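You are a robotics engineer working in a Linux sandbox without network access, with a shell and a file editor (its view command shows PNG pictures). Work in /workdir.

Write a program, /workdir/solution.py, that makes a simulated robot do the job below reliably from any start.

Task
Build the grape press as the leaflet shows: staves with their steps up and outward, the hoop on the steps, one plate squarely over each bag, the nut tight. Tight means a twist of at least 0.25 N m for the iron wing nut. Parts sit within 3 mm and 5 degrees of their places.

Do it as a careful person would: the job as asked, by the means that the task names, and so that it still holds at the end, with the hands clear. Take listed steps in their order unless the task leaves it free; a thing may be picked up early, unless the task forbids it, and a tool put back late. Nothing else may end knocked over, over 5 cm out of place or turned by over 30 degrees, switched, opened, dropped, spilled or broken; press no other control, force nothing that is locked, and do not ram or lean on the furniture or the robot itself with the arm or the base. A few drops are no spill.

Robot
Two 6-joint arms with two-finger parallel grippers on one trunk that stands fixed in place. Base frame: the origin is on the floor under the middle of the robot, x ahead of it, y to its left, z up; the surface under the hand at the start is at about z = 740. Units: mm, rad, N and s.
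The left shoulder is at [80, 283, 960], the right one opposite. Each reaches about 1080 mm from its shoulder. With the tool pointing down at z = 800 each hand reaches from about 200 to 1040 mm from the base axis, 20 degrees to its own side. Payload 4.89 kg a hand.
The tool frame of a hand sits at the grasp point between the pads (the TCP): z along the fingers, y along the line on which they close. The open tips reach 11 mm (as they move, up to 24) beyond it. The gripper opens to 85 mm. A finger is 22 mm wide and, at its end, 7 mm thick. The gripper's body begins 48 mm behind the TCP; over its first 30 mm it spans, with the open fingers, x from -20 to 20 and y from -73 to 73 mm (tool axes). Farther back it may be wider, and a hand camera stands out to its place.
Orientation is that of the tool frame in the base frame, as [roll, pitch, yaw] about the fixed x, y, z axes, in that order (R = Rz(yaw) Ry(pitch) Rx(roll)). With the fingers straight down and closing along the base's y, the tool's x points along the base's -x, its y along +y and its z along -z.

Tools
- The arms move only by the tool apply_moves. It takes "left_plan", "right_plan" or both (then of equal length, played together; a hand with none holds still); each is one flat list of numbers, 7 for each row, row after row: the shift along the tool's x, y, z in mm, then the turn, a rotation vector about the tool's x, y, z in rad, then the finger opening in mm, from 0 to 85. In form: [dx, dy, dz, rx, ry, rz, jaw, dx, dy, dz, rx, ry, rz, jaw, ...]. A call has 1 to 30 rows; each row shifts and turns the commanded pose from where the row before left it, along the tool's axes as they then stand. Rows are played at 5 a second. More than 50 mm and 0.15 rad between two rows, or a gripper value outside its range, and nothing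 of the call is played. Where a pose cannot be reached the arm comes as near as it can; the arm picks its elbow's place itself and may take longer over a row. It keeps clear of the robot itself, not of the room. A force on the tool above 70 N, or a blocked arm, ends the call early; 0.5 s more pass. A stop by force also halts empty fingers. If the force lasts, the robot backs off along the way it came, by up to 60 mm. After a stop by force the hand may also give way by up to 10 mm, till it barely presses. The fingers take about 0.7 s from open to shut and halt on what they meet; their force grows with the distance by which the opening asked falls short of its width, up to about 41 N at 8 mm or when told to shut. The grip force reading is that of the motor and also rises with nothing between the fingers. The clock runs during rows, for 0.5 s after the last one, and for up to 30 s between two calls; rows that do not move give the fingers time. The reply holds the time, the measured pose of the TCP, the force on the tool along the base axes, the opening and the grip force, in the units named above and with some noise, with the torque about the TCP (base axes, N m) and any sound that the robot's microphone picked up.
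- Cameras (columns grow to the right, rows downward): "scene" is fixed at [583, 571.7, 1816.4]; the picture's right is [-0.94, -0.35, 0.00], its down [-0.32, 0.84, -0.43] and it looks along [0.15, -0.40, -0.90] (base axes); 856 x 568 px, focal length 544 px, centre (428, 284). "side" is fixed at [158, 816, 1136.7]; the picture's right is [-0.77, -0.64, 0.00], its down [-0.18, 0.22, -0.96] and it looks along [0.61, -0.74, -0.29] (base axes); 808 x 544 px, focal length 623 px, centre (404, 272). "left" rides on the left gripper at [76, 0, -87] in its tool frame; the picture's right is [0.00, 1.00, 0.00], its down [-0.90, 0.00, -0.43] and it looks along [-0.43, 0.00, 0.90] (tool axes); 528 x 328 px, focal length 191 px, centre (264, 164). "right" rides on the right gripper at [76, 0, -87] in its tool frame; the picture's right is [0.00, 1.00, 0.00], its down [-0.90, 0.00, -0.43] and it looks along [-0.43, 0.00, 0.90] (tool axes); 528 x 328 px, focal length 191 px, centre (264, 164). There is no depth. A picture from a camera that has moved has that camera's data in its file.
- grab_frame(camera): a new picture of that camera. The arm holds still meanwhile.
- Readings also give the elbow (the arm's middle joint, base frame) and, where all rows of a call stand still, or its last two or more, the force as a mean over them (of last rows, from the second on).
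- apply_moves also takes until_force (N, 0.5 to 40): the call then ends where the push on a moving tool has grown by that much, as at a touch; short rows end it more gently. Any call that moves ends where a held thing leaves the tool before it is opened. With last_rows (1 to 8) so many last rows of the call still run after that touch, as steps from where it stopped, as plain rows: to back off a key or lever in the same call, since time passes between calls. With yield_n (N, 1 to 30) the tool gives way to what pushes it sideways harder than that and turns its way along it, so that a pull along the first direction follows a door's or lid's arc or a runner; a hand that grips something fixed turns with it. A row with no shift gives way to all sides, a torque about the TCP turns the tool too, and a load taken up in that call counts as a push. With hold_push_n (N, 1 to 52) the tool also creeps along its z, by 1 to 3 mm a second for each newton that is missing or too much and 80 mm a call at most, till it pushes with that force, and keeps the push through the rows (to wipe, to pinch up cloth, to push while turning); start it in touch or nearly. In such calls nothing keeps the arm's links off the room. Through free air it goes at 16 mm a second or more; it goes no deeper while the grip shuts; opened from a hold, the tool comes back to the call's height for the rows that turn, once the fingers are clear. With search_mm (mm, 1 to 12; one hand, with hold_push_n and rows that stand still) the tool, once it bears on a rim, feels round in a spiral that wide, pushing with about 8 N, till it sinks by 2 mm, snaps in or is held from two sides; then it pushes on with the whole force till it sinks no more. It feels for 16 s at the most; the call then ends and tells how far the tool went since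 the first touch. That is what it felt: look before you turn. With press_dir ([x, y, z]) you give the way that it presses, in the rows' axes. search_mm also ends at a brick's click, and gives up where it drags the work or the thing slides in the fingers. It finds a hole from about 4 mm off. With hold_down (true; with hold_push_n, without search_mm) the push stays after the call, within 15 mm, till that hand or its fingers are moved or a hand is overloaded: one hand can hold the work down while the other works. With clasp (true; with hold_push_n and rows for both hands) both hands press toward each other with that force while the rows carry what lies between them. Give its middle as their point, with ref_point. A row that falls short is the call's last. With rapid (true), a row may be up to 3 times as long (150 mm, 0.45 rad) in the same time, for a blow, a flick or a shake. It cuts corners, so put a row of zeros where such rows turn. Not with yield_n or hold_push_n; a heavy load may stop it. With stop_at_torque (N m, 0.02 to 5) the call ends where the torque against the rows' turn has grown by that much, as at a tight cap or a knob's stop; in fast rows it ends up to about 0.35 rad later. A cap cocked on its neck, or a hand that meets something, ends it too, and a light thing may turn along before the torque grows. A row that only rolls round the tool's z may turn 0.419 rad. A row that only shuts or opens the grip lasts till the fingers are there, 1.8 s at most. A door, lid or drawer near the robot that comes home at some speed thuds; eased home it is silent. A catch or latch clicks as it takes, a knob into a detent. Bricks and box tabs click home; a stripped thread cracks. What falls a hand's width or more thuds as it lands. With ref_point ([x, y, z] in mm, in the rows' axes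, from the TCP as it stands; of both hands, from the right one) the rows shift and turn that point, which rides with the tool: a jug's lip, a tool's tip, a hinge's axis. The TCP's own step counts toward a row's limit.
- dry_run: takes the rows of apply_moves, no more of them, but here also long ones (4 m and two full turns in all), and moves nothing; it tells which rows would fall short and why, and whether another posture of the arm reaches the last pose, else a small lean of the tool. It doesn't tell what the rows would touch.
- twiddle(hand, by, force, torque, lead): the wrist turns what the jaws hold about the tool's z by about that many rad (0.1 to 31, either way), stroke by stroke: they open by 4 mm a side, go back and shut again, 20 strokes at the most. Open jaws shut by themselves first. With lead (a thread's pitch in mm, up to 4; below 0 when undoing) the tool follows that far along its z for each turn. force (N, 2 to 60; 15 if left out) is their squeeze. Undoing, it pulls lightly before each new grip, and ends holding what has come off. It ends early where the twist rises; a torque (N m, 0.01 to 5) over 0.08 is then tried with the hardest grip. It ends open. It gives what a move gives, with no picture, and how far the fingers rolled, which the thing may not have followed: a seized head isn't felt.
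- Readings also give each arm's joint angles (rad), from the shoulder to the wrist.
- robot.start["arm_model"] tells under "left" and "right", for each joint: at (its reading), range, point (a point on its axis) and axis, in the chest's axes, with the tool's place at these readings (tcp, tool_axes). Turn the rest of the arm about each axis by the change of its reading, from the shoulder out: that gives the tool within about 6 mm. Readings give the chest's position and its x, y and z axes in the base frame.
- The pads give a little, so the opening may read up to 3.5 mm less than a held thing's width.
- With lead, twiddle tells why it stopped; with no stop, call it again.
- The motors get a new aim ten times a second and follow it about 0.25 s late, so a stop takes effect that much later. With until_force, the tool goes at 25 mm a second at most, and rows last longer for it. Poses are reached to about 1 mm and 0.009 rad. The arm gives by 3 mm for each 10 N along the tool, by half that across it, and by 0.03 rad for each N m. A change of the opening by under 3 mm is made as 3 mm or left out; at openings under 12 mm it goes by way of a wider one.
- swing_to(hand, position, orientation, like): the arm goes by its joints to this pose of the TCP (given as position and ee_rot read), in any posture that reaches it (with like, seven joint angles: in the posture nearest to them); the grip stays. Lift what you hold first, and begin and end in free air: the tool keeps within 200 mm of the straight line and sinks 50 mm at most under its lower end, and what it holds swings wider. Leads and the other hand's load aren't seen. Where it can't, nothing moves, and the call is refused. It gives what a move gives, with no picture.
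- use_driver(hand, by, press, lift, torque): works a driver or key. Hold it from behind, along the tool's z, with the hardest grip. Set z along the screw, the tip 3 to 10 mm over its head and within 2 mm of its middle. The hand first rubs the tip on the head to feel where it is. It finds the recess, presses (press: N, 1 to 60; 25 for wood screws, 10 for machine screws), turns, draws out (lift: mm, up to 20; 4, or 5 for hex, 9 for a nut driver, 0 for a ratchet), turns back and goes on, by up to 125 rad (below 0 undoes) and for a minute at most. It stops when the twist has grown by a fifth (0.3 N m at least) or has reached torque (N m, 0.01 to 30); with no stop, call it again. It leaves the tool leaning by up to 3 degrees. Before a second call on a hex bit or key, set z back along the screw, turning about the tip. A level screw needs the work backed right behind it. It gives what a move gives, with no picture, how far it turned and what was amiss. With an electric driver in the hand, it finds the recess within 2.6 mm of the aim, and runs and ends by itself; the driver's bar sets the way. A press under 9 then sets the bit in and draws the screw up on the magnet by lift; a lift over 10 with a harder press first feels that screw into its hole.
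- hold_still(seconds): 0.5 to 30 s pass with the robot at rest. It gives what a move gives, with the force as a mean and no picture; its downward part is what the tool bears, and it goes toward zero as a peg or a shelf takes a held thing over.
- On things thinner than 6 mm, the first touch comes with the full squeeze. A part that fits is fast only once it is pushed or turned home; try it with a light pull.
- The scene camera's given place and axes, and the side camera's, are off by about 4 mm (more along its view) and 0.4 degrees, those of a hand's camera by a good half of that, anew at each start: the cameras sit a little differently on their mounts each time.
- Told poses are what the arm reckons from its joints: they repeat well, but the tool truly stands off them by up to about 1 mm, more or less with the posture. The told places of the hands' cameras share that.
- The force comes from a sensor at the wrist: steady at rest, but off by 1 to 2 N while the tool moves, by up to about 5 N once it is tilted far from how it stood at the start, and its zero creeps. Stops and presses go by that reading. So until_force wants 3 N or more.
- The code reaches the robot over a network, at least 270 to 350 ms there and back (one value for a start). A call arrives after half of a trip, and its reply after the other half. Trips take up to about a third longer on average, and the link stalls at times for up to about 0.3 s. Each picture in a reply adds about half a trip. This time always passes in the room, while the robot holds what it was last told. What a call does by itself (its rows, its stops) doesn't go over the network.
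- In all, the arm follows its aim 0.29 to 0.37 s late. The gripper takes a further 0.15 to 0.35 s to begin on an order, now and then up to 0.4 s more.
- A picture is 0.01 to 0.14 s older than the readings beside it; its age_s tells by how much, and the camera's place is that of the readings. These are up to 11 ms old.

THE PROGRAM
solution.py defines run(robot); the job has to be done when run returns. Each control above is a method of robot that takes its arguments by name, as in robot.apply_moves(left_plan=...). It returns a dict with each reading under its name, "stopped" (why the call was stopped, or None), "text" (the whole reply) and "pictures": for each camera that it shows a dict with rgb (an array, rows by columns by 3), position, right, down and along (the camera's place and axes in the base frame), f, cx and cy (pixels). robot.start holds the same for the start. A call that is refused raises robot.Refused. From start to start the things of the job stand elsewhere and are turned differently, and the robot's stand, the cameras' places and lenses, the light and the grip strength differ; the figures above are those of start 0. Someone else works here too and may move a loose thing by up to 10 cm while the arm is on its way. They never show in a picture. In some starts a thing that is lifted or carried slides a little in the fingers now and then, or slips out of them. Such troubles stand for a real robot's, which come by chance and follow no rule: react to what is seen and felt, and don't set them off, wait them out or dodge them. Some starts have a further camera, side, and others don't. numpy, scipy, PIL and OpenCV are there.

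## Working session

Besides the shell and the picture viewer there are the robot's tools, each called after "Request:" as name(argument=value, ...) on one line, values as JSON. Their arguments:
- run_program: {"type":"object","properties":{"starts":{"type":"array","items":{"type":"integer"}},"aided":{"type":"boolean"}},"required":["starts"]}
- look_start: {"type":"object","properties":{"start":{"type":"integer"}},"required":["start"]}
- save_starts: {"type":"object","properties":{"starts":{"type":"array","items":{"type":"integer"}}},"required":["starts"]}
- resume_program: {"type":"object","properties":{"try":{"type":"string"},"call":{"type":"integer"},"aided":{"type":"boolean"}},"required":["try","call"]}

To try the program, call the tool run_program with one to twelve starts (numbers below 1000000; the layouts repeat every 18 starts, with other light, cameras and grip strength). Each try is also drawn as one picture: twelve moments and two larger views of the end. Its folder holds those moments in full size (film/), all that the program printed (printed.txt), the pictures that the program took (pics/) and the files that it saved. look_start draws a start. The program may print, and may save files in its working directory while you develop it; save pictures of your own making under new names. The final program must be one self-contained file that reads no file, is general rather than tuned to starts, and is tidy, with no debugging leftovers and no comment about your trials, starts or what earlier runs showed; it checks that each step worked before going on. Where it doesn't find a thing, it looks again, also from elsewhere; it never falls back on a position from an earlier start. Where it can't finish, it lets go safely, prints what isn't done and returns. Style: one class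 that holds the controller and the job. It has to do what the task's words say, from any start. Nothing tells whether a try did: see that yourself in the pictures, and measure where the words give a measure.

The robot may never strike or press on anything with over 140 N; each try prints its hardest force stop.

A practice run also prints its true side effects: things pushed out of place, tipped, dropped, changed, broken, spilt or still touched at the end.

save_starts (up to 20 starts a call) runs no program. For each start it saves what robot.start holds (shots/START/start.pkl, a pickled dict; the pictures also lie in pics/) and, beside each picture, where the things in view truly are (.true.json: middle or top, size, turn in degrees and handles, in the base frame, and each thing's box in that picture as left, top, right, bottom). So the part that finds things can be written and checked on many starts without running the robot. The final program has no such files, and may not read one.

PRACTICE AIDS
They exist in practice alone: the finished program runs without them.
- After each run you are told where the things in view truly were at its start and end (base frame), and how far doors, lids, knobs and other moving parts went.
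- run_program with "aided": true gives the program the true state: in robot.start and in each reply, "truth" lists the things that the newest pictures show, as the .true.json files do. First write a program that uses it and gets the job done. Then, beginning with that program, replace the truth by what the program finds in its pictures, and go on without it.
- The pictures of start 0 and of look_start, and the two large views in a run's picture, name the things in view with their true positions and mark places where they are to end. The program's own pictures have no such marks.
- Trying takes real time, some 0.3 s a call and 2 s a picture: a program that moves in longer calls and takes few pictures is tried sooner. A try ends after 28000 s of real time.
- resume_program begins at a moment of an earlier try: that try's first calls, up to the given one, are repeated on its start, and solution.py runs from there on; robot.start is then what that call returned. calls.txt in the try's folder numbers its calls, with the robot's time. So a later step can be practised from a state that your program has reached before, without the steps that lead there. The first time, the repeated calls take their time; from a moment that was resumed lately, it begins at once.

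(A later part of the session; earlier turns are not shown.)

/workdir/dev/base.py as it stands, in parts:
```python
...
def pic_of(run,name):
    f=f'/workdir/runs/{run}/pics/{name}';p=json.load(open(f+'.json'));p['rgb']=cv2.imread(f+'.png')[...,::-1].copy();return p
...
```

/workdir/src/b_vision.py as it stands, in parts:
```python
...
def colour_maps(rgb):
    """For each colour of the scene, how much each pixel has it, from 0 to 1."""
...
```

```bash
cd /workdir && sed -n 1,440p src/e_job.py
```

```text
# ---------------------------------------------------------------- the job

# Where a hand looks from: ahead of the press, to its own side, over the table, and its yaw.
SURVEY_POSES = ((-60, 430, 370, 0), (-10, 190, 370, 0), (-60, 0, 235, 1.0), (-60, 0, 235, -1.7),
                (-60, 0, 235, -2.95), (-60, 0, 150, -0.3))
SWEEP_POSES = ((-100, 400, 270), (60, 430, 300), (60, 200, 300), (-100, 180, 270))


class PressBuilder:
    """Drives the two arms and builds the press; a step that fails raises RuntimeError."""

    def __init__(self, robot):
        self.robot, self.reading = robot, dict(robot.start)
        self.troubles = (RuntimeError, ValueError, robot.Refused)
        self.chance = np.random.default_rng(0)
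        self.arm_error, self.camera_error = dict.fromkeys(HANDS, np.eye(4)), {}
        self.aim = {hand: self.tool(hand) for hand in HANDS}
        self.jaw = dict.fromkeys(HANDS, 85)
        self.mount = {hand: inv(self.tool(hand)) @ make_view(robot.start["pictures"][hand]).told
                      for hand in HANDS}
        self.things, self.places, self.press, self.table = [], [], None, None
        # The move whose hand is at a part; the same move while the hand holds that part.
        self.move, self.load = None, None
        # Whether the parts in the press may have been knocked since they were last seen.
        self.shaken = False

    # ------------------------------------------------------------ what is known

    def others(self, *left_out):
        return [thing for thing in self.things if all(thing is not other for other in left_out)]

    def known(self, *left_out):
        return [thing for thing in self.others(*left_out) if not thing.lost]

    def with_staves(self, rack):
        return [rack] + [thing for thing in self.things if thing.rack is rack]

    def missing(self, kind):
        return PARTS[kind].count - sum(thing.kind == kind for thing in self.things)

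    def bounds(self):
        """The corners of the area in which things are searched for."""
        middle = self.press.pose[:2, 3]
        return middle - (230, 640), middle + (520, 640)

    def beyond_table(self, points):
        """How far the points lie outside the part of the table that things stood on."""
        return (points[..., :2] @ self.table[:, :2].T + self.table[:, 2]).max(axis=-1)

    def open_places(self, *kinds):
        return [place for place in self.places if place.kind in kinds
                and all(thing.place is not place for thing in self.things)]

    def in_press(self, thing):
        off = middle_of(thing) - self.press.pose[:3, 3]
        return thing.kind in ORDER and off[2] > FLOOR and norm(off[:2]) < 110

    def note_place(self, thing, tolerance):
        """Tells whether a part sits in an open place, and notes it."""
        for place in self.open_places(thing.kind):
            for goal in place.goals:
                if sits_at(thing, goal, tolerance):
                    thing.place = place
                    if thing.kind == "stave":
                        thing.pose = goal
                    return True
        return False

    # ------------------------------------------------------------ moving

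    def tool(self, hand):
        turn = Rotation.from_euler("xyz", self.reading[hand + "_ee_rot"])
        return self.arm_error[hand] @ frame(self.reading[hand + "_position"], turn.as_rotvec())

    def play(self, hand, poses, **options):
        """Moves through the poses, a row each; tells why it stopped early, if it did."""
        for first in range(0, len(poses), 30):
            rows, aim = [], self.aim[hand]
            for pose in poses[first:first + 30]:
                step, aim = inv(aim) @ pose, pose
                rows += [*step[:3, 3], *turn_of(step), self.jaw[hand]]
            plan = {hand + "_plan": [float(value) for value in rows]}
            self.reading.update(self.robot.apply_moves(**plan, **options))
            self.aim[hand], stopped = aim, self.reading["stopped"]
            if "out of reach" in self.reading["text"]:
                stopped = stopped or "a pose is out of reach"
            if stopped:
                self.resume(hand)
            if self.load:
                self.check_load(stopped)
            if stopped:
                return stopped
        return None

    def check_load(self, stopped):
        load, thing = self.load, self.load.thing
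        thing.pose = self.tool(load.hand) @ load.offset
        width = self.reading[load.hand + "_gripper_width"]
        if width < 1 or "left the tool" in (stopped or ""):
            self.load = None
            thing.pose = lifted(thing.pose, -max(hover(thing, relief(self.others(thing))), 0))
            raise RuntimeError(f"the {thing.kind} slipped out of the fingers")
        if abs(width - load.held_width) > 2.5:
            load.held_width = width
            raise RuntimeError(f"the {thing.kind} shifted in the fingers")

    def resume(self, hand):
        """Brings the tracked aim, which rows only shift, in line with where the hand rests."""
        off = inv(self.aim[hand]) @ self.tool(hand)
        shift, turn = off[:3, 3], turn_of(off)
        self.aim[hand] = self.aim[hand] @ frame(shift * (1 if norm(shift) > 1.2 else 0.5),
                                                turn * (1 if norm(turn) > 0.014 else 0.2))

    def line(self, hand, goal, speed=20.0, **options):
        """Moves straight to the goal, by at most speed mm a row."""
        start = self.aim[hand]
        distance, angle = gap(start, goal)
        count = int(max(distance / speed, angle / 0.1) * 1.4) + 1
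        shares = np.arange(1, count + 1) / count
        shares -= 0.06 * np.sin(2 * PI * shares)
        return self.play(hand, [blend(start, goal, share) for share in shares] + [goal], **options)

    def set_jaw(self, hand, opening):
        self.jaw[hand] = opening
        self.play(hand, [self.aim[hand]])
        return self.reading[hand + "_gripper_width"]

    def travel(self, hand, goal):
        """Goes to the goal on a clear way, with what the hand holds."""
        load = self.load if self.load and self.load.hand == hand else None
        cloud = gripper(load.width if load else self.jaw[hand]).cloud
        if load:
            sunk = inv(goal) @ lifted(goal, -PARTS[load.thing.kind].sag) @ load.offset
            held = thinned(load.thing.shape.cloud, 4)
            cloud = np.vstack([cloud, apply(load.offset, held[::2]), apply(sunk, held)])

        def risk(tools):
            """A load is carried low and well inside the table, so that a fall does no harm."""
            if not load:
                return np.zeros(1)
            middles = (tools @ load.offset)[:, :3] @ (*load.thing.shape.middle, 1)
            return ((1 + 3 * ramp(self.beyond_table(middles), -60, 20))
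                    * ramp(middles[:, 2] - TABLE, 40, 240))

        layers = relief(self.others(load.thing) if load else self.things)
        legs = route(hand, self.aim[hand], goal, layers, cloud, risk)
        if legs is None:
            if tool_room(hand, [self.aim[hand]], layers, cloud)[0] < 4:
                self.line(hand, lifted(self.aim[hand], LIFT), until_force=8)
            raise RuntimeError("there is no clear way for the arm")
        for leg in legs:
            poses = paced(hand, leg, 36 if load else 45)
            stopped = self.play(hand, poses + poses[-1:] * (leg is legs[-1]))
            if stopped:
                raise RuntimeError(f"the arm was stopped: {stopped}")
        self.resume(hand)

    def park(self, hand):
        rest = pointing_down((430, 480 * SIDE[hand], TABLE + 370))
        if gap(self.aim[hand], rest)[0] > 5:
            self.travel(hand, rest)

    def reach(self, hand, goal):
        """Takes the other hand out of the way, and this one to the goal."""
        self.park(OTHER[hand])
        self.travel(hand, goal)

    # ------------------------------------------------------------ looking

    def view_of(self, camera, picture):
        """A picture with its camera's true place, and with the robot masked out."""
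        view = make_view(picture)
        view.camera = camera
        for hand in HANDS:
            solids = gripper(int(np.clip(self.reading[hand + "_gripper_width"], 0, 85))).solids
            tool = self.tool(hand)
            if hand == camera:
                view.tool, view.told = tool, tool @ self.mount[hand]
                view.pose = view.told @ self.camera_error.get(hand, np.eye(4))
                mask_out(view, view.free, [apply(tool, solid) for solid in solids[:12]],
                         2 if hand in self.camera_error else 5)
            else:
                balls = postures(hand, joints_for(hand, [tool])[0])[1][0]
                mask_out(view, view.free, [apply(tool, solid) for solid in solids]
                         + [ball + 68 * BALL for ball in balls], 3)
        return view

    def look(self, camera):
        return self.view_of(camera, self.robot.grab_frame(camera=camera)["pictures"][camera])

    def look_from(self, hand, pose):
        self.reach(hand, pose)
        return self.look(hand)

    def look_over(self):
        """A view of the table from above, with both arms out of the way."""
        for hand in HANDS:
            self.park(hand)
        return self.look("scene")

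    def sweep(self, turn):
        """Views of the whole table by both hands, which are turned by that angle."""
        layers, middle, views = relief(self.things), self.press.pose[:3, 3], []
        for hand in HANDS:
            side, self.jaw[hand] = SIDE[hand], 85
            poses = np.array([pointing_down(middle + (ahead, aside * side, height), turn * side)
                              for ahead, aside, height in SWEEP_POSES])
            clear = tool_room(hand, poses, layers, gripper(85).cloud) >= 20
            views += [self.look_from(hand, pose) for pose in poses[clear]]
        return views + [self.look_over()]

    def look_round(self, spot, turn):
        """Views of a spot from up to four sides, by the hand that sees it best."""
        layers, plans = relief(self.things), []
        around = spot + 30 * BALL[BALL[:, 2] > -0.3]
        choices = box((-0.3, -0.1, 0.1, 0.35), (150, 210), (0, -0.5, 0.5))
        for hand in HANDS:
            merit, poses = 0.1 * (SIDE[hand] * spot[1] > 0), []
            for side in circle(4) + turn:
                tools = np.array([pointing_down(spot, side + off) @ frame(turn=(0, lean, 0))
                                  @ frame((36, 0, -away)) for lean, away, off in choices])
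                merits = 0.5 - choices[:, 0] / 2 - choices[:, 1] / 600 - np.abs(choices[:, 2]) / 5
                fine = np.flatnonzero((tool_room(hand, tools, layers, gripper(85).cloud) >= 32)
                                      & (tools[:, 2, 3] > spot[2] + 120))
                for index in fine:
                    eye = (tools[index] @ self.mount[hand])[:3, 3]
                    merits[index] += in_sight(eye, around, self.things).mean()
                if len(fine):
                    merit += merits[fine].max()
                    poses.append(tools[fine[merits[fine].argmax()]])
            poses.sort(key=lambda pose: joints_for(hand, [pose])[0][0, 5])
            plans.append((merit, hand, poses))
        _, hand, poses = max(plans, key=lambda plan: plan[0])
        self.jaw[hand] = 85
        return [self.look_from(hand, pose) for pose in poses]

    # ------------------------------------------------------------ finding things

    def find_press(self, views):
        """The rough pose of the press; where the views don't show it, the hands look afresh."""
        for ahead in (550, 750, None):
            score, pose = search(views, model("rim"), [57], (400, -400), (1100, 400), [0])[0]
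            if score > 0.3:
                return pose
            if ahead:
                views = [self.look_from(hand, pointing_down((ahead, 150 * SIDE[hand], TABLE + 370)))
                         for hand in HANDS] + [self.look_over()]
        raise RuntimeError("no press is to be seen")

    def measure_press(self, hand):
        """Fits the press, and the place of a hand's camera, to views from all round it."""
        side, fixed = SIDE[hand], self.things[:2]
        for nearer in (0, 25, -25):
            middle = self.press.pose[:3, 3]
            poses = [pointing_down(middle + (ahead - nearer, aside * side, height), yaw * side)
                     for ahead, aside, height, yaw in SURVEY_POSES]
            views = [self.look_from(hand, pose) for pose in poses]
            _, pose = search(views, model("rim"), [57], middle[:2] - 150, middle[:2] + 150, [0])[0]
            for thing in fixed:
                thing.pose = pose
            error = calibrate(views, fixed)
            print("calibrated", hand, round(rate(views, fixed, []), 2), self.press.pose[:2, 3], yaw_of(self.press.pose), error[:3, 3])  #D
            if rate(views, fixed, []) > 0.4:
                self.camera_error[hand] = error
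                return views
        raise RuntimeError("the press is not to be made out")

    def find(self, kind, views):
        """Adds the missing things of a kind that the views show."""
        part, found = PARTS[kind], []
        play = (8, 8, 0, 0, 0, 0.15 * (len(part.yaws) > 1))
        rest = [unexplained(view, self.things) for view in views]
        for score, pose in search(rest, model(kind), part.cuts, *self.bounds(), part.yaws,
                                  part.count + 2):
            hand = "left" if pose[1, 3] > self.press.pose[1, 3] else "right"
            near = [view for view in views if view.camera == hand]
            groups = [[make_thing(kind, pose)]]
            if kind == "rack" and score > 0.5:
                groups = [full_rack(pose @ yawed(turn)) for turn in (0, PI)]
            found += [(score + fit_pose(near, group, self.things, play).share, group)
                      for group in groups]
        print("find", kind, *[round(m, 2) for m, _ in sorted(found, key=lambda item: -item[0])])  #D
        for merit, group in sorted(found, key=lambda item: -item[0]):
            if merit > part.merit and self.missing(kind) and all(
                    gap(group[0].pose, thing.pose)[0] > 30 for thing in self.things):
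                self.things += group

    def survey(self):
        """Finds the press, calibrates both hand cameras on it, and finds all other things."""
        views = [self.view_of(*item) for item in self.robot.start["pictures"].items()]
        pose = self.find_press(views)
        self.press, clutter = make_thing("press", pose), make_thing("clutter", pose)
        self.things = [self.press, make_thing("spindle", pose), clutter]
        views = [view for view in views if view.camera not in HANDS] + self.measure_press("left")
        by_left = self.press.pose
        right_views = self.measure_press("right")
        # Both arms must agree on where the press is.
        self.arm_error["right"] = error = frame((by_left - self.press.pose)[:3, 3])
        self.aim["right"] = error @ self.aim["right"]
        for item in right_views + self.things[:2]:
            item.pose = error @ item.pose
        views += right_views + [self.look_over()]
        for turn in (0.5, -0.5, None):
            self.things = self.others(clutter)
            for kind in PARTS:
                if self.missing(kind) > 0:
                    self.find(kind, views)
            if turn is None or not any(self.missing(kind) > 0 for kind in PARTS):
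                break
            self.things.append(clutter)
            views = self.sweep(turn)
        for kind in ("rack", *ORDER):
            if self.missing(kind) > 0:
                raise RuntimeError(f"a {kind} is nowhere to be seen")
        feet = np.vstack([apply(thing.pose, thing.shape.cloud)[:, :2] for thing in self.things])
        self.table = ConvexHull(feet).equations
        self.places = [make_place(kind, [self.press.pose @ goal for goal in goals])
                       for kind in ORDER for goals in places(kind)]

    def confirm(self, view, thing):
        """Corrects a resting thing's pose from a close view; tells whether it is there."""
        group = self.with_staves(thing.rack) if thing.rack else [thing]
        views, play = [view], (3, 3, 0, 0, 0, 0.06 * (thing.kind != "block"))
        if tilt_of(thing.pose) > 0.01:
            views, play = thing.views + views, (2, 2, 2, 0.04, 0.04, 0.04)
        before = [member.pose for member in group]
        tries = [(np.eye(4), play, FINE, 0.03), (np.eye(4), play, WIDE, 0)]
        tries += [(frame(3.5 * yawed(angle)[:3, 0]), play, FINE, 0) for angle in circle(4)]
        best_fit(views, group, self.known(*group), tries)
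        print("confirm", thing.kind, round(rate([view], [thing], self.known(thing)), 2), np.round(gap(before[0], group[0].pose), 3))  #D
        if rate([view], [thing], self.known(thing)) > 0.45:
            return True
        for member, pose in zip(group, before):
            member.pose = pose
        return False

    def identify(self, thing, views, guesses):
        """Fits the thing from each guess of (score, pose); keeps the best and tells its share."""
        def doubt():
            return 0.3 * (hover(thing, layers) > 6) + 0.2 * overlaps(thing, others)

        def tries(pose, bonus, faces):
            """From the pose as it is, and laid flat on the table or on a rack beneath it."""
            back, points = inv(thing.pose), apply(pose, thing.shape.cloud)
            flats = lying_poses(thing, pose)[:faces] if points[:, 2].min() < TABLE + 35 else []
            rises = {0, RACK_TOP * (layers[0][map_cells(points)].max() > TABLE + 10)}
            return [(pose @ back, play, NEAR, bonus)] + [
                (lifted(flat, rise) @ back, (4, 4, 0, 0, 0, 0.1), WIDE, bonus + 0.05)
                for flat in flats for rise in rises]

        others, play = self.known(thing), (4, 4, 4, 0.1, 0.1, 0.1)
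        layers = relief(others)
        best_fit(views, [thing], others, doubt=doubt,
                 tries=[item for score, pose in guesses for item in tries(pose, score / 3, 1)])
        for f in sorted(best_fit.last, key=lambda f: -f.merit)[:3]: print("   guess", np.round([f.share, f.merit], 2), apply(f.poses[0], thing.shape.middle).round(1), f.poses[0][:3, 2], f.poses[0][:3, 0])  #D
        middle, again = thing.pose @ frame(thing.shape.middle), [(np.eye(4), play, FINE, 0.01)]
        lengthwise = np.eye(3)[np.ptp(thing.shape.cloud, axis=0).argmax()]
        for flip, roll in itertools.product((np.zeros(3), *PI * np.eye(3)), (0, PI / 2)):
            turned = about(middle, turn=flip) @ about(middle, turn=roll * lengthwise)
            again += tries(turned @ thing.pose, 0, 3)
            again += [(turned @ about(middle, turn=(0, 0, spin)), play, NEAR, 0)
                      for spin in (-0.7, 0.7)]
        fit = best_fit(views, [thing], others, again, doubt=doubt)
        print("   flips", " ".join(f"{m * 100:.0f}" for m in sorted([f.merit for f in fit.fits])[::-1][:10]))  #D
        if thing.kind in ("bag", "hoop") and thing.pose[2, 2] < 0:
            # These two are the same either way up.
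            thing.pose = thing.pose @ about(frame(thing.shape.middle * (0, 0, 1)), turn=(PI, 0, 0))
        if tilt_of(thing.pose) < 0.05:
            level = frame(middle_of(thing)) @ yawed(yaw_of(thing.pose)) @ frame(-thing.shape.middle)
            thing.pose = grounded(thing.shape, level) if level[2, 3] < TABLE + 3 else level
        return fit.share

    def follow_rack(self, rack, views):
        """Finds a rack again, with the staves in it, where it may have been moved."""
        group, part, play = self.with_staves(rack), PARTS["rack"], (8, 8, 0, 0, 0, 0.15)
        rest = [unexplained(view, self.known(*group)) for view in views]
        middle = rack.pose[:2, 3]
        found = search(rest, rack.shape, part.cuts, middle - 280, middle + 280, part.yaws, 2)
        tries = [(pose @ yawed(turn) @ inv(rack.pose), play, WIDE, 0)
                 for _, pose in found for turn in (0, PI)]
        best_fit(views, group, self.known(*group), tries + [(np.eye(4), play, FINE, 0.03)])

    def locate(self, thing):
        """Finds a thing again, however it lies: round where it was, and all over the table."""
        def ground(points):
            return np.where(self.beyond_table(points) < 150, layers[0][map_cells(points)], 0)

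        expected, last_seen = thing.pose, middle_of(thing)
        for attempt, turn in enumerate(np.arange(4) * 0.6 + self.chance.uniform(-0.4, 0.4)):
            layers, thing.pose = relief(self.known()), expected
            if attempt % 2:
                views, (low, high) = self.sweep(turn - 1), self.bounds()
                self.identify(thing, views, hunt(views, thing.shape, self.known(), (*low, TABLE),
                                                 (*high, TABLE + 130), 4.0, ground))
            spot = middle_of(thing)
            spot[2] = min(layers[2][map_cells(spot)] + 10, TABLE + 130)
            views = self.look_round(spot, turn)
            if thing.rack:
                self.follow_rack(thing.rack, views)
                expected, spot, thing.rack = thing.pose, middle_of(thing), None
                layers = relief(self.known())
            hints = [thing.pose] + [goal for place in self.open_places(thing.kind)
                                    for goal in place.goals[:2] if gap(goal, thing.pose)[0] < 60]
            low, high = (*(spot[:2] - 180), TABLE), (*(spot[:2] + 180), TABLE + 220)
            guesses = hunt(views, thing.shape, self.known(), low, high, 2.5, ground)
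            share = self.identify(thing, views, guesses + [(0.5, pose) for pose in hints])
            print("locate", thing.kind, round(share, 2), middle_of(thing), thing.pose[:3, 2], thing.pose[:3, 0], "spot", spot, "hover", round(hover(thing, layers), 1))  #D
            if share > 0.5:
                if norm((middle_of(thing) - spot)[:2]) < 110:
                    thing.views, thing.lost, thing.astray = views, False, True
                    thing.certain = share > 0.65 and norm(middle_of(thing) - last_seen) < 2
                    self.note_place(thing, 2.2)
                    return
                expected = thing.pose
        thing.pose = expected
        raise RuntimeError(f"the {thing.kind} is nowhere to be seen")

    def review(self):
        """Looks whether the parts in the press still sit as they should."""
        inside = [thing for thing in self.things if self.in_press(thing)]
        tidy = all(thing.place for thing in inside)
        due = {"stave": len(self.open_places("stave", "hoop", "plate")) > 1, "hoop": tidy,
               "plate": tidy and self.open_places("block")}
        parts = [thing for thing in inside if thing.place and due.get(thing.kind)]
        views = parts and self.look_round(self.press.pose[:3, 3] + (0, 0, 100), PI / 4)
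        firm, slack = (0.5, 0.5, 0.3, 0.005, 0.01, 0.01), (2, 2, 2, 0.05, 0.05, 0.05)
        for part in parts:
            before = part.pose
            if part.kind == "stave":
                leans = box((-0.1, 0, 0.1), (-0.12, 0, 0.1, 0.2, 0.35), [0])
                bonus, moves = 0.08, [about(before, (0, 0, 3), lean) for lean in leans]
            else:
                bonus, moves = 0.02, [frame(3 * yawed(angle)[:3, 0]) for angle in circle(6)]
            tries = [(np.eye(4), firm, FINE, bonus)] + [(move, slack, NEAR, 0) for move in moves]
            fit = best_fit(views, [part], self.known(part), tries, before)
            print("review", part.kind, round(fit.share, 2), np.round([fit.fits[0].share, fit.fits[0].merit, fit.merit], 2), np.round(gap(before, part.pose), 3))  #D
            if fit.share < 0.35 or not any(sits_at(part, goal, 3.0) for goal in part.place.goals):
                part.place, part.lost = None, True
```

```bash
cd /workdir && sed -n 441,864p src/e_job.py
```

```text
            elif part.kind == "stave":
                part.pose = before
        self.shaken = False

    # ------------------------------------------------------------ planning moves

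    def free_spots(self, thing, layers):
        """Spots on the table with room for the thing, those near it and the robot first."""
        middle, outline = self.press.pose[:3, 3], thing.shape.cloud - thing.shape.middle
        size = max(norm(outline[:, :2], axis=1).max(), 30)
        spots = middle + box(range(-200, 301, 20), range(-560, 561, 20), [0])
        disc = lathe([(radius, 32) for radius in np.linspace(0, size, 6)], circle(16))
        inside = self.beyond_table(spots) < -size - 25
        spots = spots[inside & (room(layers, spots[:, None] + disc) >= 32)]
        far = sum(weight * norm(spots - point, axis=1)
                  for weight, point in ((1, middle), (1, (450, 0, TABLE)), (2, middle_of(thing))))
        chosen = []
        for spot in spots[np.argsort(far)]:
            if all(norm(spot - other) > 70 for other in chosen):
                chosen.append(spot)
        return chosen[:12] + [apply(thing.home, thing.shape.middle * (1, 1, 0))]

    def relay(self, thing, families, layers):
        """A move to a spot on the table from which the thing's place is easier to reach, or None.

        The thing is set upright, or let go at a tilt from which it drops upright. Where no
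        grip turns it that far, it is laid so that the next grip can, or else let go anyhow.
        """
        def onward(attitudes, spot, rest):
            if attitudes is upright:
                move = transfer(takings(grips(thing.kind), thing, rest, layers), thing, rest,
                                self.open_places(thing.kind)[0].releases, layers)
                return move.cost if move else 50
            if attitudes is lying:
                move = transfer(takings(all_grips(thing.kind), thing, rest, layers), thing, rest,
                                rests(thing, spot, upright, layers), layers)
                return move.cost if move else np.inf
            height = apply(rest, thing.shape.middle)[2] - TABLE
            return tilt_of(rest) + height / 12 + self.chance.uniform(0, 2)

        upright = [np.eye(4)]
        lying = [frame(turn=turn_of(pose)) for pose in lying_poses(thing, thing.pose)]
        tilted = [frame(turn=tilt * yawed(axis)[:3, 0])
                  for tilt in (0.45, 0.6, 0.75, 1.0, 1.3) for axis in circle(4)]
        settling = [attitude for attitude in tilted if settles(thing.shape, attitude)]
        best, least, spots = None, np.inf, self.free_spots(thing, layers)
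        for attitudes in (upright, settling, lying, tilted):
            for count, spot in enumerate(spots):
                if least < 50 and count >= 3:
                    break
                for rest in rests(thing, spot, attitudes, layers):
                    move = transfer(families, thing, thing.pose, [rest], layers)
                    if move and move.cost < least:
                        move.cost += onward(attitudes, spot, rest)
                        if move.cost < least:
                            best, least = move, move.cost
            if best:
                break
        return best

    def direct(self, things, place):
        """The cheapest move that takes one of the first few things into the place, or None."""
        moves = []
        for thing in things:
            if len(moves) < 3 and tilt_of(thing.pose) < 0.35:
                layers = relief(self.others(thing))
                move = transfer(takings(grips(thing.kind), thing, thing.pose, layers), thing,
                                thing.pose, place.releases, layers)
                if move:
                    move.final = True
                    moves.append(move)
        return min(moves, key=lambda move: move.cost, default=None)

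    def centring(self, hoop, place):
        """The move that shifts a hoop on leaning staves to its place, or None."""
        layers = relief(self.others(hoop))
        goals = [goal for goal in place.goals if sits_at(hoop, goal, 8)]
        families = goals and takings(all_grips("hoop"), hoop, hoop.pose, layers)
        move = transfer(families, hoop, hoop.pose, goals, layers)
        if move:
            move.final, move.rise = True, 0
        return move

    def choose(self, place):
        """The part to move next towards filling a place, and its move if there is one.

        Parts that lie in the press before their turn come off first.
        """
        later = ORDER[ORDER.index(place.kind) + 1:]
        early = [thing for thing in self.things if thing.kind in later and self.in_press(thing)]
        loose = [thing for thing in self.things if thing.kind == place.kind and not thing.place]
        loose.sort(key=lambda thing: (not thing.astray, gap(thing.pose, place.goals[0])[0]))
        move = self.centring(loose[0], place) if place.kind == "hoop" else None
        if move:
            return move.thing, move
        if early:
            loose = [max(early, key=lambda thing: middle_of(thing)[2])]
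            loose[0].place = None
        for batch in [[thing] for thing in loose if thing.astray] or [loose]:
            move = None if early else self.direct(batch, place)
            if move:
                return move.thing, move
            for thing in batch:
                layers = relief(self.others(thing))
                families = takings(all_grips(thing.kind), thing, thing.pose, layers)
                move = families and self.relay(thing, families, layers)
                if move:
                    return thing, move
        return loose[0], None

    # ------------------------------------------------------------ picking and placing

    def hoist(self):
        """Lifts the load straight up till it hangs free."""
        hand, thing = self.load.hand, self.load.thing
        rise = headroom(thing, thing.pose, relief(self.others(thing)))
        self.line(hand, lifted(self.aim[hand], LIFT), 10)
        if rise > LIFT + 2:
            self.line(hand, lifted(self.aim[hand], rise - LIFT))

    def grasp(self, move):
        hand, thing, back = move.hand, move.thing, frame((0, 0, -BACK_OFF))
        self.jaw[hand] = min(move.opening + SPARE, 85)
        thing.balked.append(thing.pose @ move.grip)
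        view = self.look_from(hand, thing.pose @ move.grip @ back)
        certain, thing.certain = thing.certain, False
        if not (self.confirm(view, thing) or certain):
            raise RuntimeError(f"the {thing.kind} is not where it was")
        tool = thing.pose @ move.grip
        self.line(hand, tool @ back @ frame((0, 0, 8)))
        self.move = move
        if self.line(hand, tool, until_force=8):
            raise RuntimeError(f"the fingers met something on the way to the {thing.kind}")
        move.held_width = self.set_jaw(hand, 0)
        if not max(move.width - 5, 1) < move.held_width < move.width + (3 if move.final else 6):
            raise RuntimeError(f"the fingers did not close on the {thing.kind}")
        # The pads bring the part to the middle between them.
        move.offset = inv(self.tool(hand)) @ thing.pose
        move.offset[1, 3] = inv(move.grip)[1, 3]
        thing.rack, thing.views, thing.balked, thing.astray = None, [], [], True

    def inspect_load(self, view):
        """Corrects how the held thing sits between the pads; tells whether it was made out."""
        load, thing = self.load, self.load.thing
        thing.pose = taken = view.tool @ load.offset
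        pads = view.tool @ frame((0, 0, finger_tip(load.width) - 8))
        firm = (0.3, 0.4, 0.5, 0.0005, 0.007, 0.002)
        tries = [(frame((0, 0, -drop)), firm, FINE, 0.05 * (drop == 0)) for drop in range(0, 18, 3)]
        if thing.kind == "stave":
            # Slid down to its bevelled end, a stave tips towards a pad.
            slack, drops = (0.3, 0.4, 1.5, 0.03, 0.007, 0.002), (0, 4, 8, 11)
            turns = box((-0.09, -0.03, 0.03, 0.09), [0], [0])
        else:
            slack, drops = (3, 0.4, 3, 0.02, 0.08, 0.04), (0, 6)
            turns = box([0], np.arange(-8, 9) * 0.08, [0])
        tries += [(lifted(about(pads, turn=turn), -drop), slack, NEAR, -0.06)
                  for turn in turns for drop in drops]
        fit = best_fit([view], [thing], self.known(thing), tries, pads)
        d = inv(pads) @ thing.pose @ inv(load.offset) @ inv(view.tool) @ pads  #D
        print("inspect", thing.kind, round(fit.share, 2), d[:3, 3], np.degrees(turn_of(d)), " ".join(f"{q.merit*100:.0f}" for q in fit.fits[:6]), round(max(q.merit for q in fit.fits[6:]), 2))  #D
        if fit.share > 0.35:
            slide = inv(pads) @ thing.pose @ inv(taken) @ pads
            slide[1, 3] = 0
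            load.offset = inv(view.tool) @ pads @ slide @ inv(pads) @ taken
        thing.pose = view.tool @ load.offset
        return fit.share > 0.35

    def press_shift(self, view):
        """How far the press is seen to stand from where it is known to be."""
        group = [make_thing(thing.kind, thing.pose) for thing in self.things[:2]]
        fit_pose([view], group, self.things[2:], (0.15, 0.15, 0, 0, 0, 0), reaches=(2.5, 1.5))
        return group[0].pose @ inv(self.press.pose)

    def seat(self):
        """Carries the held part over its place in the press and lowers it into it."""
        load = self.load
        hand, kind = load.hand, load.thing.kind
        short = HOOP_SLIDE if kind == "hoop" else 0
        force, leeway = (13, 8) if kind == "stave" else (8, 5)
        for _ in range(4):
            over = lifted(load.goal, load.rise) @ inv(load.offset)
            if not joints_for(hand, [over, lifted(over, -load.rise)])[1].all():
                break
            distance, angle = gap(self.aim[hand], over)
            if distance > 4 or angle > 0.05:
                self.travel(hand, over)
            view, before = self.look(hand), load.offset
            if not self.inspect_load(view):
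                raise RuntimeError(f"the {kind} has slid in the fingers")
            if gap(before, load.offset)[1] > 0.06:
                continue
            goal = self.press_shift(view) @ load.goal
            tool = goal @ inv(load.offset)
            self.line(hand, lifted(tool, 14 if short else load.rise - 2), 30)
            miss = frame((goal - self.tool(hand) @ load.offset)[:3, 3] * (0.7, 0.7, 0))
            self.play(hand, [miss @ self.aim[hand]])
            self.line(hand, miss @ lifted(tool, 0 if short else -10), until_force=force)
            print("seat height", round((self.tool(hand) - tool)[2, 3], 2), "end", (inv(goal) @ self.tool(hand) @ load.offset)[:3, 3])  #D
            if (self.tool(hand) - tool)[2, 3] < leeway:
                load.thing.pose = lifted(goal, -short)
                return
            self.line(hand, lifted(tool, load.rise))
            if short:
                break
        raise RuntimeError(f"the {kind} does not go into its place")

    def set_down(self):
        """Carries the held thing over its spot on the table and lowers it till it stands."""
        load = self.load
        tool = load.goal @ inv(load.offset)
        self.travel(load.hand, lifted(tool, load.rise))
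        self.line(load.hand, lifted(tool, -10), until_force=5)
        load.thing.pose = load.goal

    def release(self):
        """Opens the hand that is at a thing, and takes it clear."""
        move, self.move, self.load = self.move, None, None
        hand, layers = move.hand, relief(self.others(move.thing))
        self.set_jaw(hand, max(move.opening, self.jaw[hand]))
        ways = [self.aim[hand] @ frame((0, 0, -BACK_OFF)), lifted(self.aim[hand], BACK_OFF),
                self.aim[hand] @ frame((0, 0, -BACK_OFF / 2))]
        margins = tool_room(hand, np.array(ways), layers, gripper(self.jaw[hand]).cloud)
        self.line(hand, ways[np.minimum(margins, 2).argmax()])

    def put_aside(self):
        """Sets the held thing on a free spot of the table; tells whether there is one."""
        load = self.load
        layers = relief(self.others(load.thing))
        if headroom(load.thing, load.thing.pose, layers, 0) > 5:
            self.hoist()
        self.inspect_load(self.look(load.hand))
        held = Record(hand=load.hand, width=load.width, opening=load.opening,
                      poses=np.array([inv(load.offset)]), costs=np.zeros(1))
        way = self.relay(load.thing, [held], layers)
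        if way:
            load.goal, load.rise = way.goal, way.rise + 20
            self.set_down()
        return bool(way)

    def unload(self):
        """Frees the hand after a step went wrong, without letting anything fall."""
        load = self.load
        if load:
            load.setbacks += 1
            if load.setbacks > 3 or not self.put_aside():
                aim = self.aim[load.hand]
                self.line(load.hand, lifted(aim, TABLE - aim[2, 3]), until_force=5)
        self.release()

    def drag(self, thing):
        """Slides a part that no grip takes into the open, with shut fingers on its top."""
        def cost(way):
            end = middle_of(thing) + way[1]
            return (way[0] + 3 * ramp(self.beyond_table(end), -40, 40)
                    + 2 * ramp(norm(end[:2]), 850, 1100) + self.chance.uniform(0, 0.3))

        layers, thing.lost, thing.balked = relief(self.others(thing)), True, []
        for _, shift in sorted(ways_out(thing, layers) if thing.astray else [], key=cost)[:16:2]:
            hand, tool = fingertip_on(thing, shift, layers)
            if hand:
                break
        else:
            raise RuntimeError(f"no grip takes the {thing.kind}")
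        print("DRAG", thing.kind, hand, shift, tool[:3, 3], tool[:3, 2])  #D
        self.jaw[hand] = 0
        self.reach(hand, lifted(tool, LIFT))
        self.line(hand, lifted(tool, -6), until_force=5)
        self.line(hand, lifted(self.aim[hand], -1.5))
        self.line(hand, frame(shift) @ self.aim[hand], until_force=14)
        self.line(hand, lifted(self.aim[hand], LIFT))
        thing.pose, self.shaken = frame(shift) @ thing.pose, True

    def carry_out(self, move):
        """Makes a move; the thing counts as lost till it is seen where it was meant to go."""
        thing = move.thing
        print("MOVE", thing.kind, move.hand, thing.pose[:3, 3], move.goal[:3, 3], "w", move.width, "grip", move.grip[:3, 3], move.grip[:3, 2], "cam", move.grip[:3, 0], "cost", round(move.cost, 2), round(move.rise), move.final)  #D
        thing.lost = True
        upsetting = (thing.kind == "hoop" or self.in_press(thing)
                     or len(self.open_places("stave")) == 1)
        self.grasp(move)
        if move.rise:
            self.load = move
            self.hoist()
            (self.seat if move.final else self.set_down)()
        else:
            self.line(move.hand, move.goal @ inv(move.offset), until_force=15)
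            thing.pose = move.goal
        self.release()
        self.shaken = upsetting
        if self.confirm(self.look(move.hand), thing):
            thing.lost = move.final and not self.note_place(thing, 1.8)

    def advance(self, place):
        """Makes one move towards filling a place."""
        thing, move = self.choose(place)
        if move and (len(thing.balked) < 2 or tilt_of(thing.pose) < 0.1):
            self.carry_out(move)
        else:
            self.drag(thing)

    def assemble(self):
        """Fills the places in their order, and mends what goes wrong on the way."""
        fewest, patience = np.inf, 0
        while True:
            left = self.open_places(*ORDER)
            if len(left) < fewest:
                fewest, patience = len(left), 40
            patience -= 1
            if patience < 0:
                raise RuntimeError("the work makes no headway")
            lost = [thing for thing in self.things if thing.lost]
            try:
                if self.move:
                    self.shaken = True
                    self.unload()
                elif lost:
                    self.locate(max(lost, key=lambda thing: ORDER.index(thing.kind)))
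                elif self.shaken:
                    self.review()
                elif left:
                    self.advance(left[0])
                else:
                    return
            except self.troubles as trouble:
                print(f"Trying again, as {trouble}.")
                patience -= 1

    # ------------------------------------------------------------ the nut

    def screw(self, hand, angle, step, **options):
        """Turns the hand by the angle, by at most step a row, and follows the thread."""
        parts = np.linspace(0, angle, int(angle / step) + 2)[1:]
        self.play(hand, [self.aim[hand] @ frame((0, 0, PITCH * part / (2 * PI)), (0, 0, part))
                         for part in parts], **options)

    def stroke(self, hand, nut, tool):
        """Grips the nut and turns it by up to half a turn; tells the twist that it reached."""
        def spin():
            return joints_for(hand, [self.aim[hand]])[0][0, 5]

        def twist():
            return self.reading[hand + "_wrist_torque"][2] - at_rest

        self.line(hand, lifted(tool, 30))
        self.move = Record(hand=hand, thing=nut, opening=42)
        if self.line(hand, tool, until_force=6):
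            raise RuntimeError("the fingers met something on the way to the nut")
        at_rest = self.reading[hand + "_wrist_torque"][2]
        if not 27 < self.set_jaw(hand, 0) < 35:
            raise RuntimeError("the fingers did not close on the nut")
        offset, height = inv(self.tool(hand)) @ nut.pose, nut.pose[2, 3] - TABLE
        if height > NUT_LOOSE - 1.5:
            self.line(hand, lifted(tool, -1.5))
        end = max(spin() - PI, -SPIN_LIMIT)
        step, limit = (0.4, 0.3) if height > NUT_TIGHT + 2.5 else (0.11, 0.15)
        self.screw(hand, spin() - end, step, stop_at_torque=limit)
        print("twist", round(twist(), 2), "spin", round(spin(), 2))  #D
        while spin() > end + 0.02 and twist() < TWIST:
            self.screw(hand, min(0.07, spin() - end), 0.04)
            print("twist", round(twist(), 2), "spin", round(spin(), 2))  #D
        turned = self.tool(hand) @ offset
        nut.pose = frame((*nut.pose[:2, 3], turned[2, 3]), (0, 0, yaw_of(turned)))
        return twist()

    def tighten(self, nut):
        """Turns the nut down the spindle till it is tight on the block."""
        def wound_back():
            tools = [nut.pose @ yawed(turn) @ grip for turn in (0, PI)]
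            joints, fine = joints_for(hand, tools)
            return tools[np.where(fine, joints[:, 5], -PI).argmax()]

        grip = pointing_down((0, 0, 7 + finger_tip(32)), PI / 2)
        over = pointing_down(self.press.pose[:3, 3] + (0, 0, NUT_LOOSE + 80))
        hand = max(HANDS, key=lambda hand: joints_for(hand, [over])[0][0, 2])
        nut.pose = frame((*self.press.pose[:2, 3], nut.pose[2, 3]), (0, 0, yaw_of(nut.pose)))
        twist = 0.0
        for _ in range(26):
            self.jaw[hand] = 42
            view = self.look_from(hand, lifted(wound_back(), 38))
            tries = [(about(nut.pose, turn=(0, 0, turn)), (0, 0, 2, 0, 0, 0.2), NEAR, 0)
                     for turn in circle(20)[:10]]
            best_fit([view], [nut], self.others(nut), tries, nut.pose)
            print("nut", round(rate([view], [nut], self.others(nut)), 2), round(nut.pose[2, 3] - TABLE, 2), round(np.degrees(yaw_of(nut.pose))))  #D
            if twist >= TWIST and nut.pose[2, 3] < TABLE + NUT_TIGHT + 2:
                return
            try:
                if gap(self.aim[hand], wound_back())[1] > 0.3:
                    self.travel(hand, lifted(wound_back(), 38))
                twist = self.stroke(hand, nut, wound_back())
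            except self.troubles as trouble:
                print(f"Trying again, as {trouble}.")
            if self.move:
                self.release()
        raise RuntimeError("the nut is not tight")

    # ------------------------------------------------------------ the whole job

    def withdraw(self):
        """Puts down what a hand still holds, and takes both hands clear."""
        for _ in range(5):
            with suppress(*self.troubles):
                if self.move:
                    self.unload()
        for hand in HANDS:
            with suppress(*self.troubles):
                self.park(hand)

    def build(self):
        try:
            self.survey()
            self.assemble()
            self.tighten(next(thing for thing in self.things if thing.kind == "nut"))
            print("The press is built and the nut is tight.")
        except self.troubles as trouble:
            left = Counter(place.kind for place in self.open_places(*ORDER))
            print(f"Stopped, as {trouble}. Not done:",
                  *(f"placing {count} x {kind}," for kind, count in left.items()),
                  "tightening the nut." if self.places else "the whole job.")
        finally:
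            self.withdraw()


def run(robot):
    PressBuilder(robot).build()
```

```bash
cd /workdir && cat > dev/t_block.py <<'EOF'
exec(open('/workdir/dev/base.py').read())
run='034_start271828'
names=['446_right','453_right','456_left','458_left','460_left','462_left','531_left','534_left','536_left','538_left']
rows=[]
for n in names:
    p=pic_of(run,n);rgb=p['rgb'];m=colour_maps(rgb)
    v=np.dstack([m['red'],m['wood'],m['white']])*255
    rows.append(np.hstack([rgb,v.astype(np.uint8)]))
im=np.vstack([np.hstack(rows[i:i+2]) for i in range(0,10,2)])
cv2.imwrite('/workdir/dev/o_block.png',im[...,::-1])
EOF
python dev/t_block.py; sed -n 436,470p runs/034_start271828/calls.txt | cut -c1-200; sed -n 1,80p src/d_grips.py
```

```text
436 1151.1 s grab_frame
437 1156.5 s apply_moves
438 1156.9 s grab_frame
439 1182.6 s apply_moves
440 1185.4 s apply_moves
441 1185.8 s grab_frame
442 1190.5 s apply_moves
443 1190.8 s grab_frame
444 1195.4 s apply_moves
445 1195.8 s grab_frame
446 1200.4 s apply_moves
447 1200.8 s grab_frame
448 1220.5 s apply_moves
449 1221.0 s grab_frame
450 1224.2 s apply_moves
451 1224.6 s grab_frame
452 1228.0 s apply_moves
453 1228.3 s grab_frame
454 1231.4 s apply_moves
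455 1231.7 s grab_frame
456 1235.6 s apply_moves
457 1238.9 s apply_moves
458 1239.3 s grab_frame
459 1242.6 s apply_moves
460 1243.0 s grab_frame
461 1246.5 s apply_moves
462 1246.8 s grab_frame
463 1249.8 s apply_moves
464 1250.2 s grab_frame
465 1254.4 s apply_moves
466 1254.8 s grab_frame
467 1281.7 s apply_moves
468 1282.1 s grab_frame
469 1286.7 s apply_moves
470 1287.0 s grab_frame


# ---------------------------------------------------------------- parts and their grips

BACK_OFF, LIFT, SPARE, HOOP_BITE = 50.0, 32.0, 6, 10.0
# The hoop slides down its last bit by itself, as the inner finger stays over the staves.
HOOP_SLIDE = STAVE_TOP + 1.5 - (STEP + 16 - HOOP_BITE)
# How many there are, where to cut them for the search, the yaws to try, the merit that a find
# needs, and how much lower a part may hang when it has slid in the fingers.
PARTS = {
    "leaflet": Record(count=1, cuts=(4,), yaws=np.arange(-0.7, 0.71, 0.035), merit=0.95),
    "jug": Record(count=1, cuts=(40, 120), yaws=(0,), merit=0.7),
    "rack": Record(count=2, cuts=(19,), yaws=circle(120)[:60], merit=1.2),
    "block": Record(count=1, cuts=(10, 24), yaws=(0,), merit=1.0, sag=12),
    "plate": Record(count=2, cuts=(11, 35), yaws=circle(48), merit=1.1, sag=14),
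    "bag": Record(count=2, cuts=(8, 42), yaws=circle(48), merit=1.27, sag=12),
    "hoop": Record(count=1, cuts=(3, 13), yaws=circle(72)[:36], merit=1.0, sag=40),
    "nut": Record(count=1, cuts=(10, 20), yaws=circle(48)[:24], merit=1.08, sag=12),
    "stave": Record(count=0, sag=12),
}
ORDER = ("bag", "stave", "hoop", "plate", "block", "nut")
NUT_LOOSE, NUT_TIGHT, PITCH, TWIST = 171.0, FLOOR + BAG_TOP + PLATE_TOP + BLOCK_TOP, 2.0, 0.5


def make_thing(kind, pose):
    """A thing on the table or in the press.

    It is lost while its pose is in doubt, astray once it has left its first place, and certain
    when a search has just found it unmoved, whatever one poor close view may make of it.
    views are the last ones that showed it, and balked the tool poses that failed to take it.
    """
    return Record(kind=kind, shape=model(kind), pose=pose, home=pose, rack=None, place=None,
                  lost=False, astray=False, certain=False, views=[], balked=[])


def full_rack(pose):
    """A rack, followed by the six staves in it."""
    rack = make_thing("rack", pose)
    staves = [make_thing("stave", pose @ frame((slot * RACK_PITCH, 0, RACK_FLOOR)))
              for slot in np.arange(6) - 2.5]
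    for stave in staves:
        stave.rack = rack
    return [rack] + staves


def make_place(kind, goals):
    """A place in the press: the equal poses that fill it, and those to let the part go in."""
    short = HOOP_SLIDE if kind == "hoop" else 0
    return Record(kind=kind, goals=goals, releases=[lifted(goal, short) for goal in goals])


def middle_of(thing):
    return apply(thing.pose, thing.shape.middle)


def tilt_of(pose):
    return np.arccos(np.clip(pose[2, 2], -1, 1))


def grounded(shape, pose):
    """The pose, raised or lowered till the shape touches the table."""
    return lifted(pose, TABLE - apply(pose, shape.cloud)[:, 2].min())


@lru_cache(None)
def broad_faces(kind):
    """The normals of the faces on which a part may lie."""
    hull = ConvexHull(np.vstack(model(kind).solids))
    a, b, c = hull.points[hull.simplices].transpose(1, 0, 2)
    normals, areas = hull.equations[:, :3], norm(np.cross(b - a, c - a), axis=1) / 2
    return thinned(normals[(normals @ normals.T > 0.999) @ areas > 200], 0.15)


def lying_poses(thing, pose):
    """The poses near the given one in which a part lies flat on the table, the nearest first."""
    middle, found = frame(apply(pose, thing.shape.middle)), []
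    for x, y, z in sorted(broad_faces(thing.kind) @ pose[:3, :3].T, key=lambda normal: normal[2]):
        if z < -0.35:
            turn = np.array([-y, x, 0]) * np.arccos(min(-z, 1)) / (np.hypot(x, y) + 1e-9)
            found.append(grounded(thing.shape, about(middle, turn=turn) @ pose))
```

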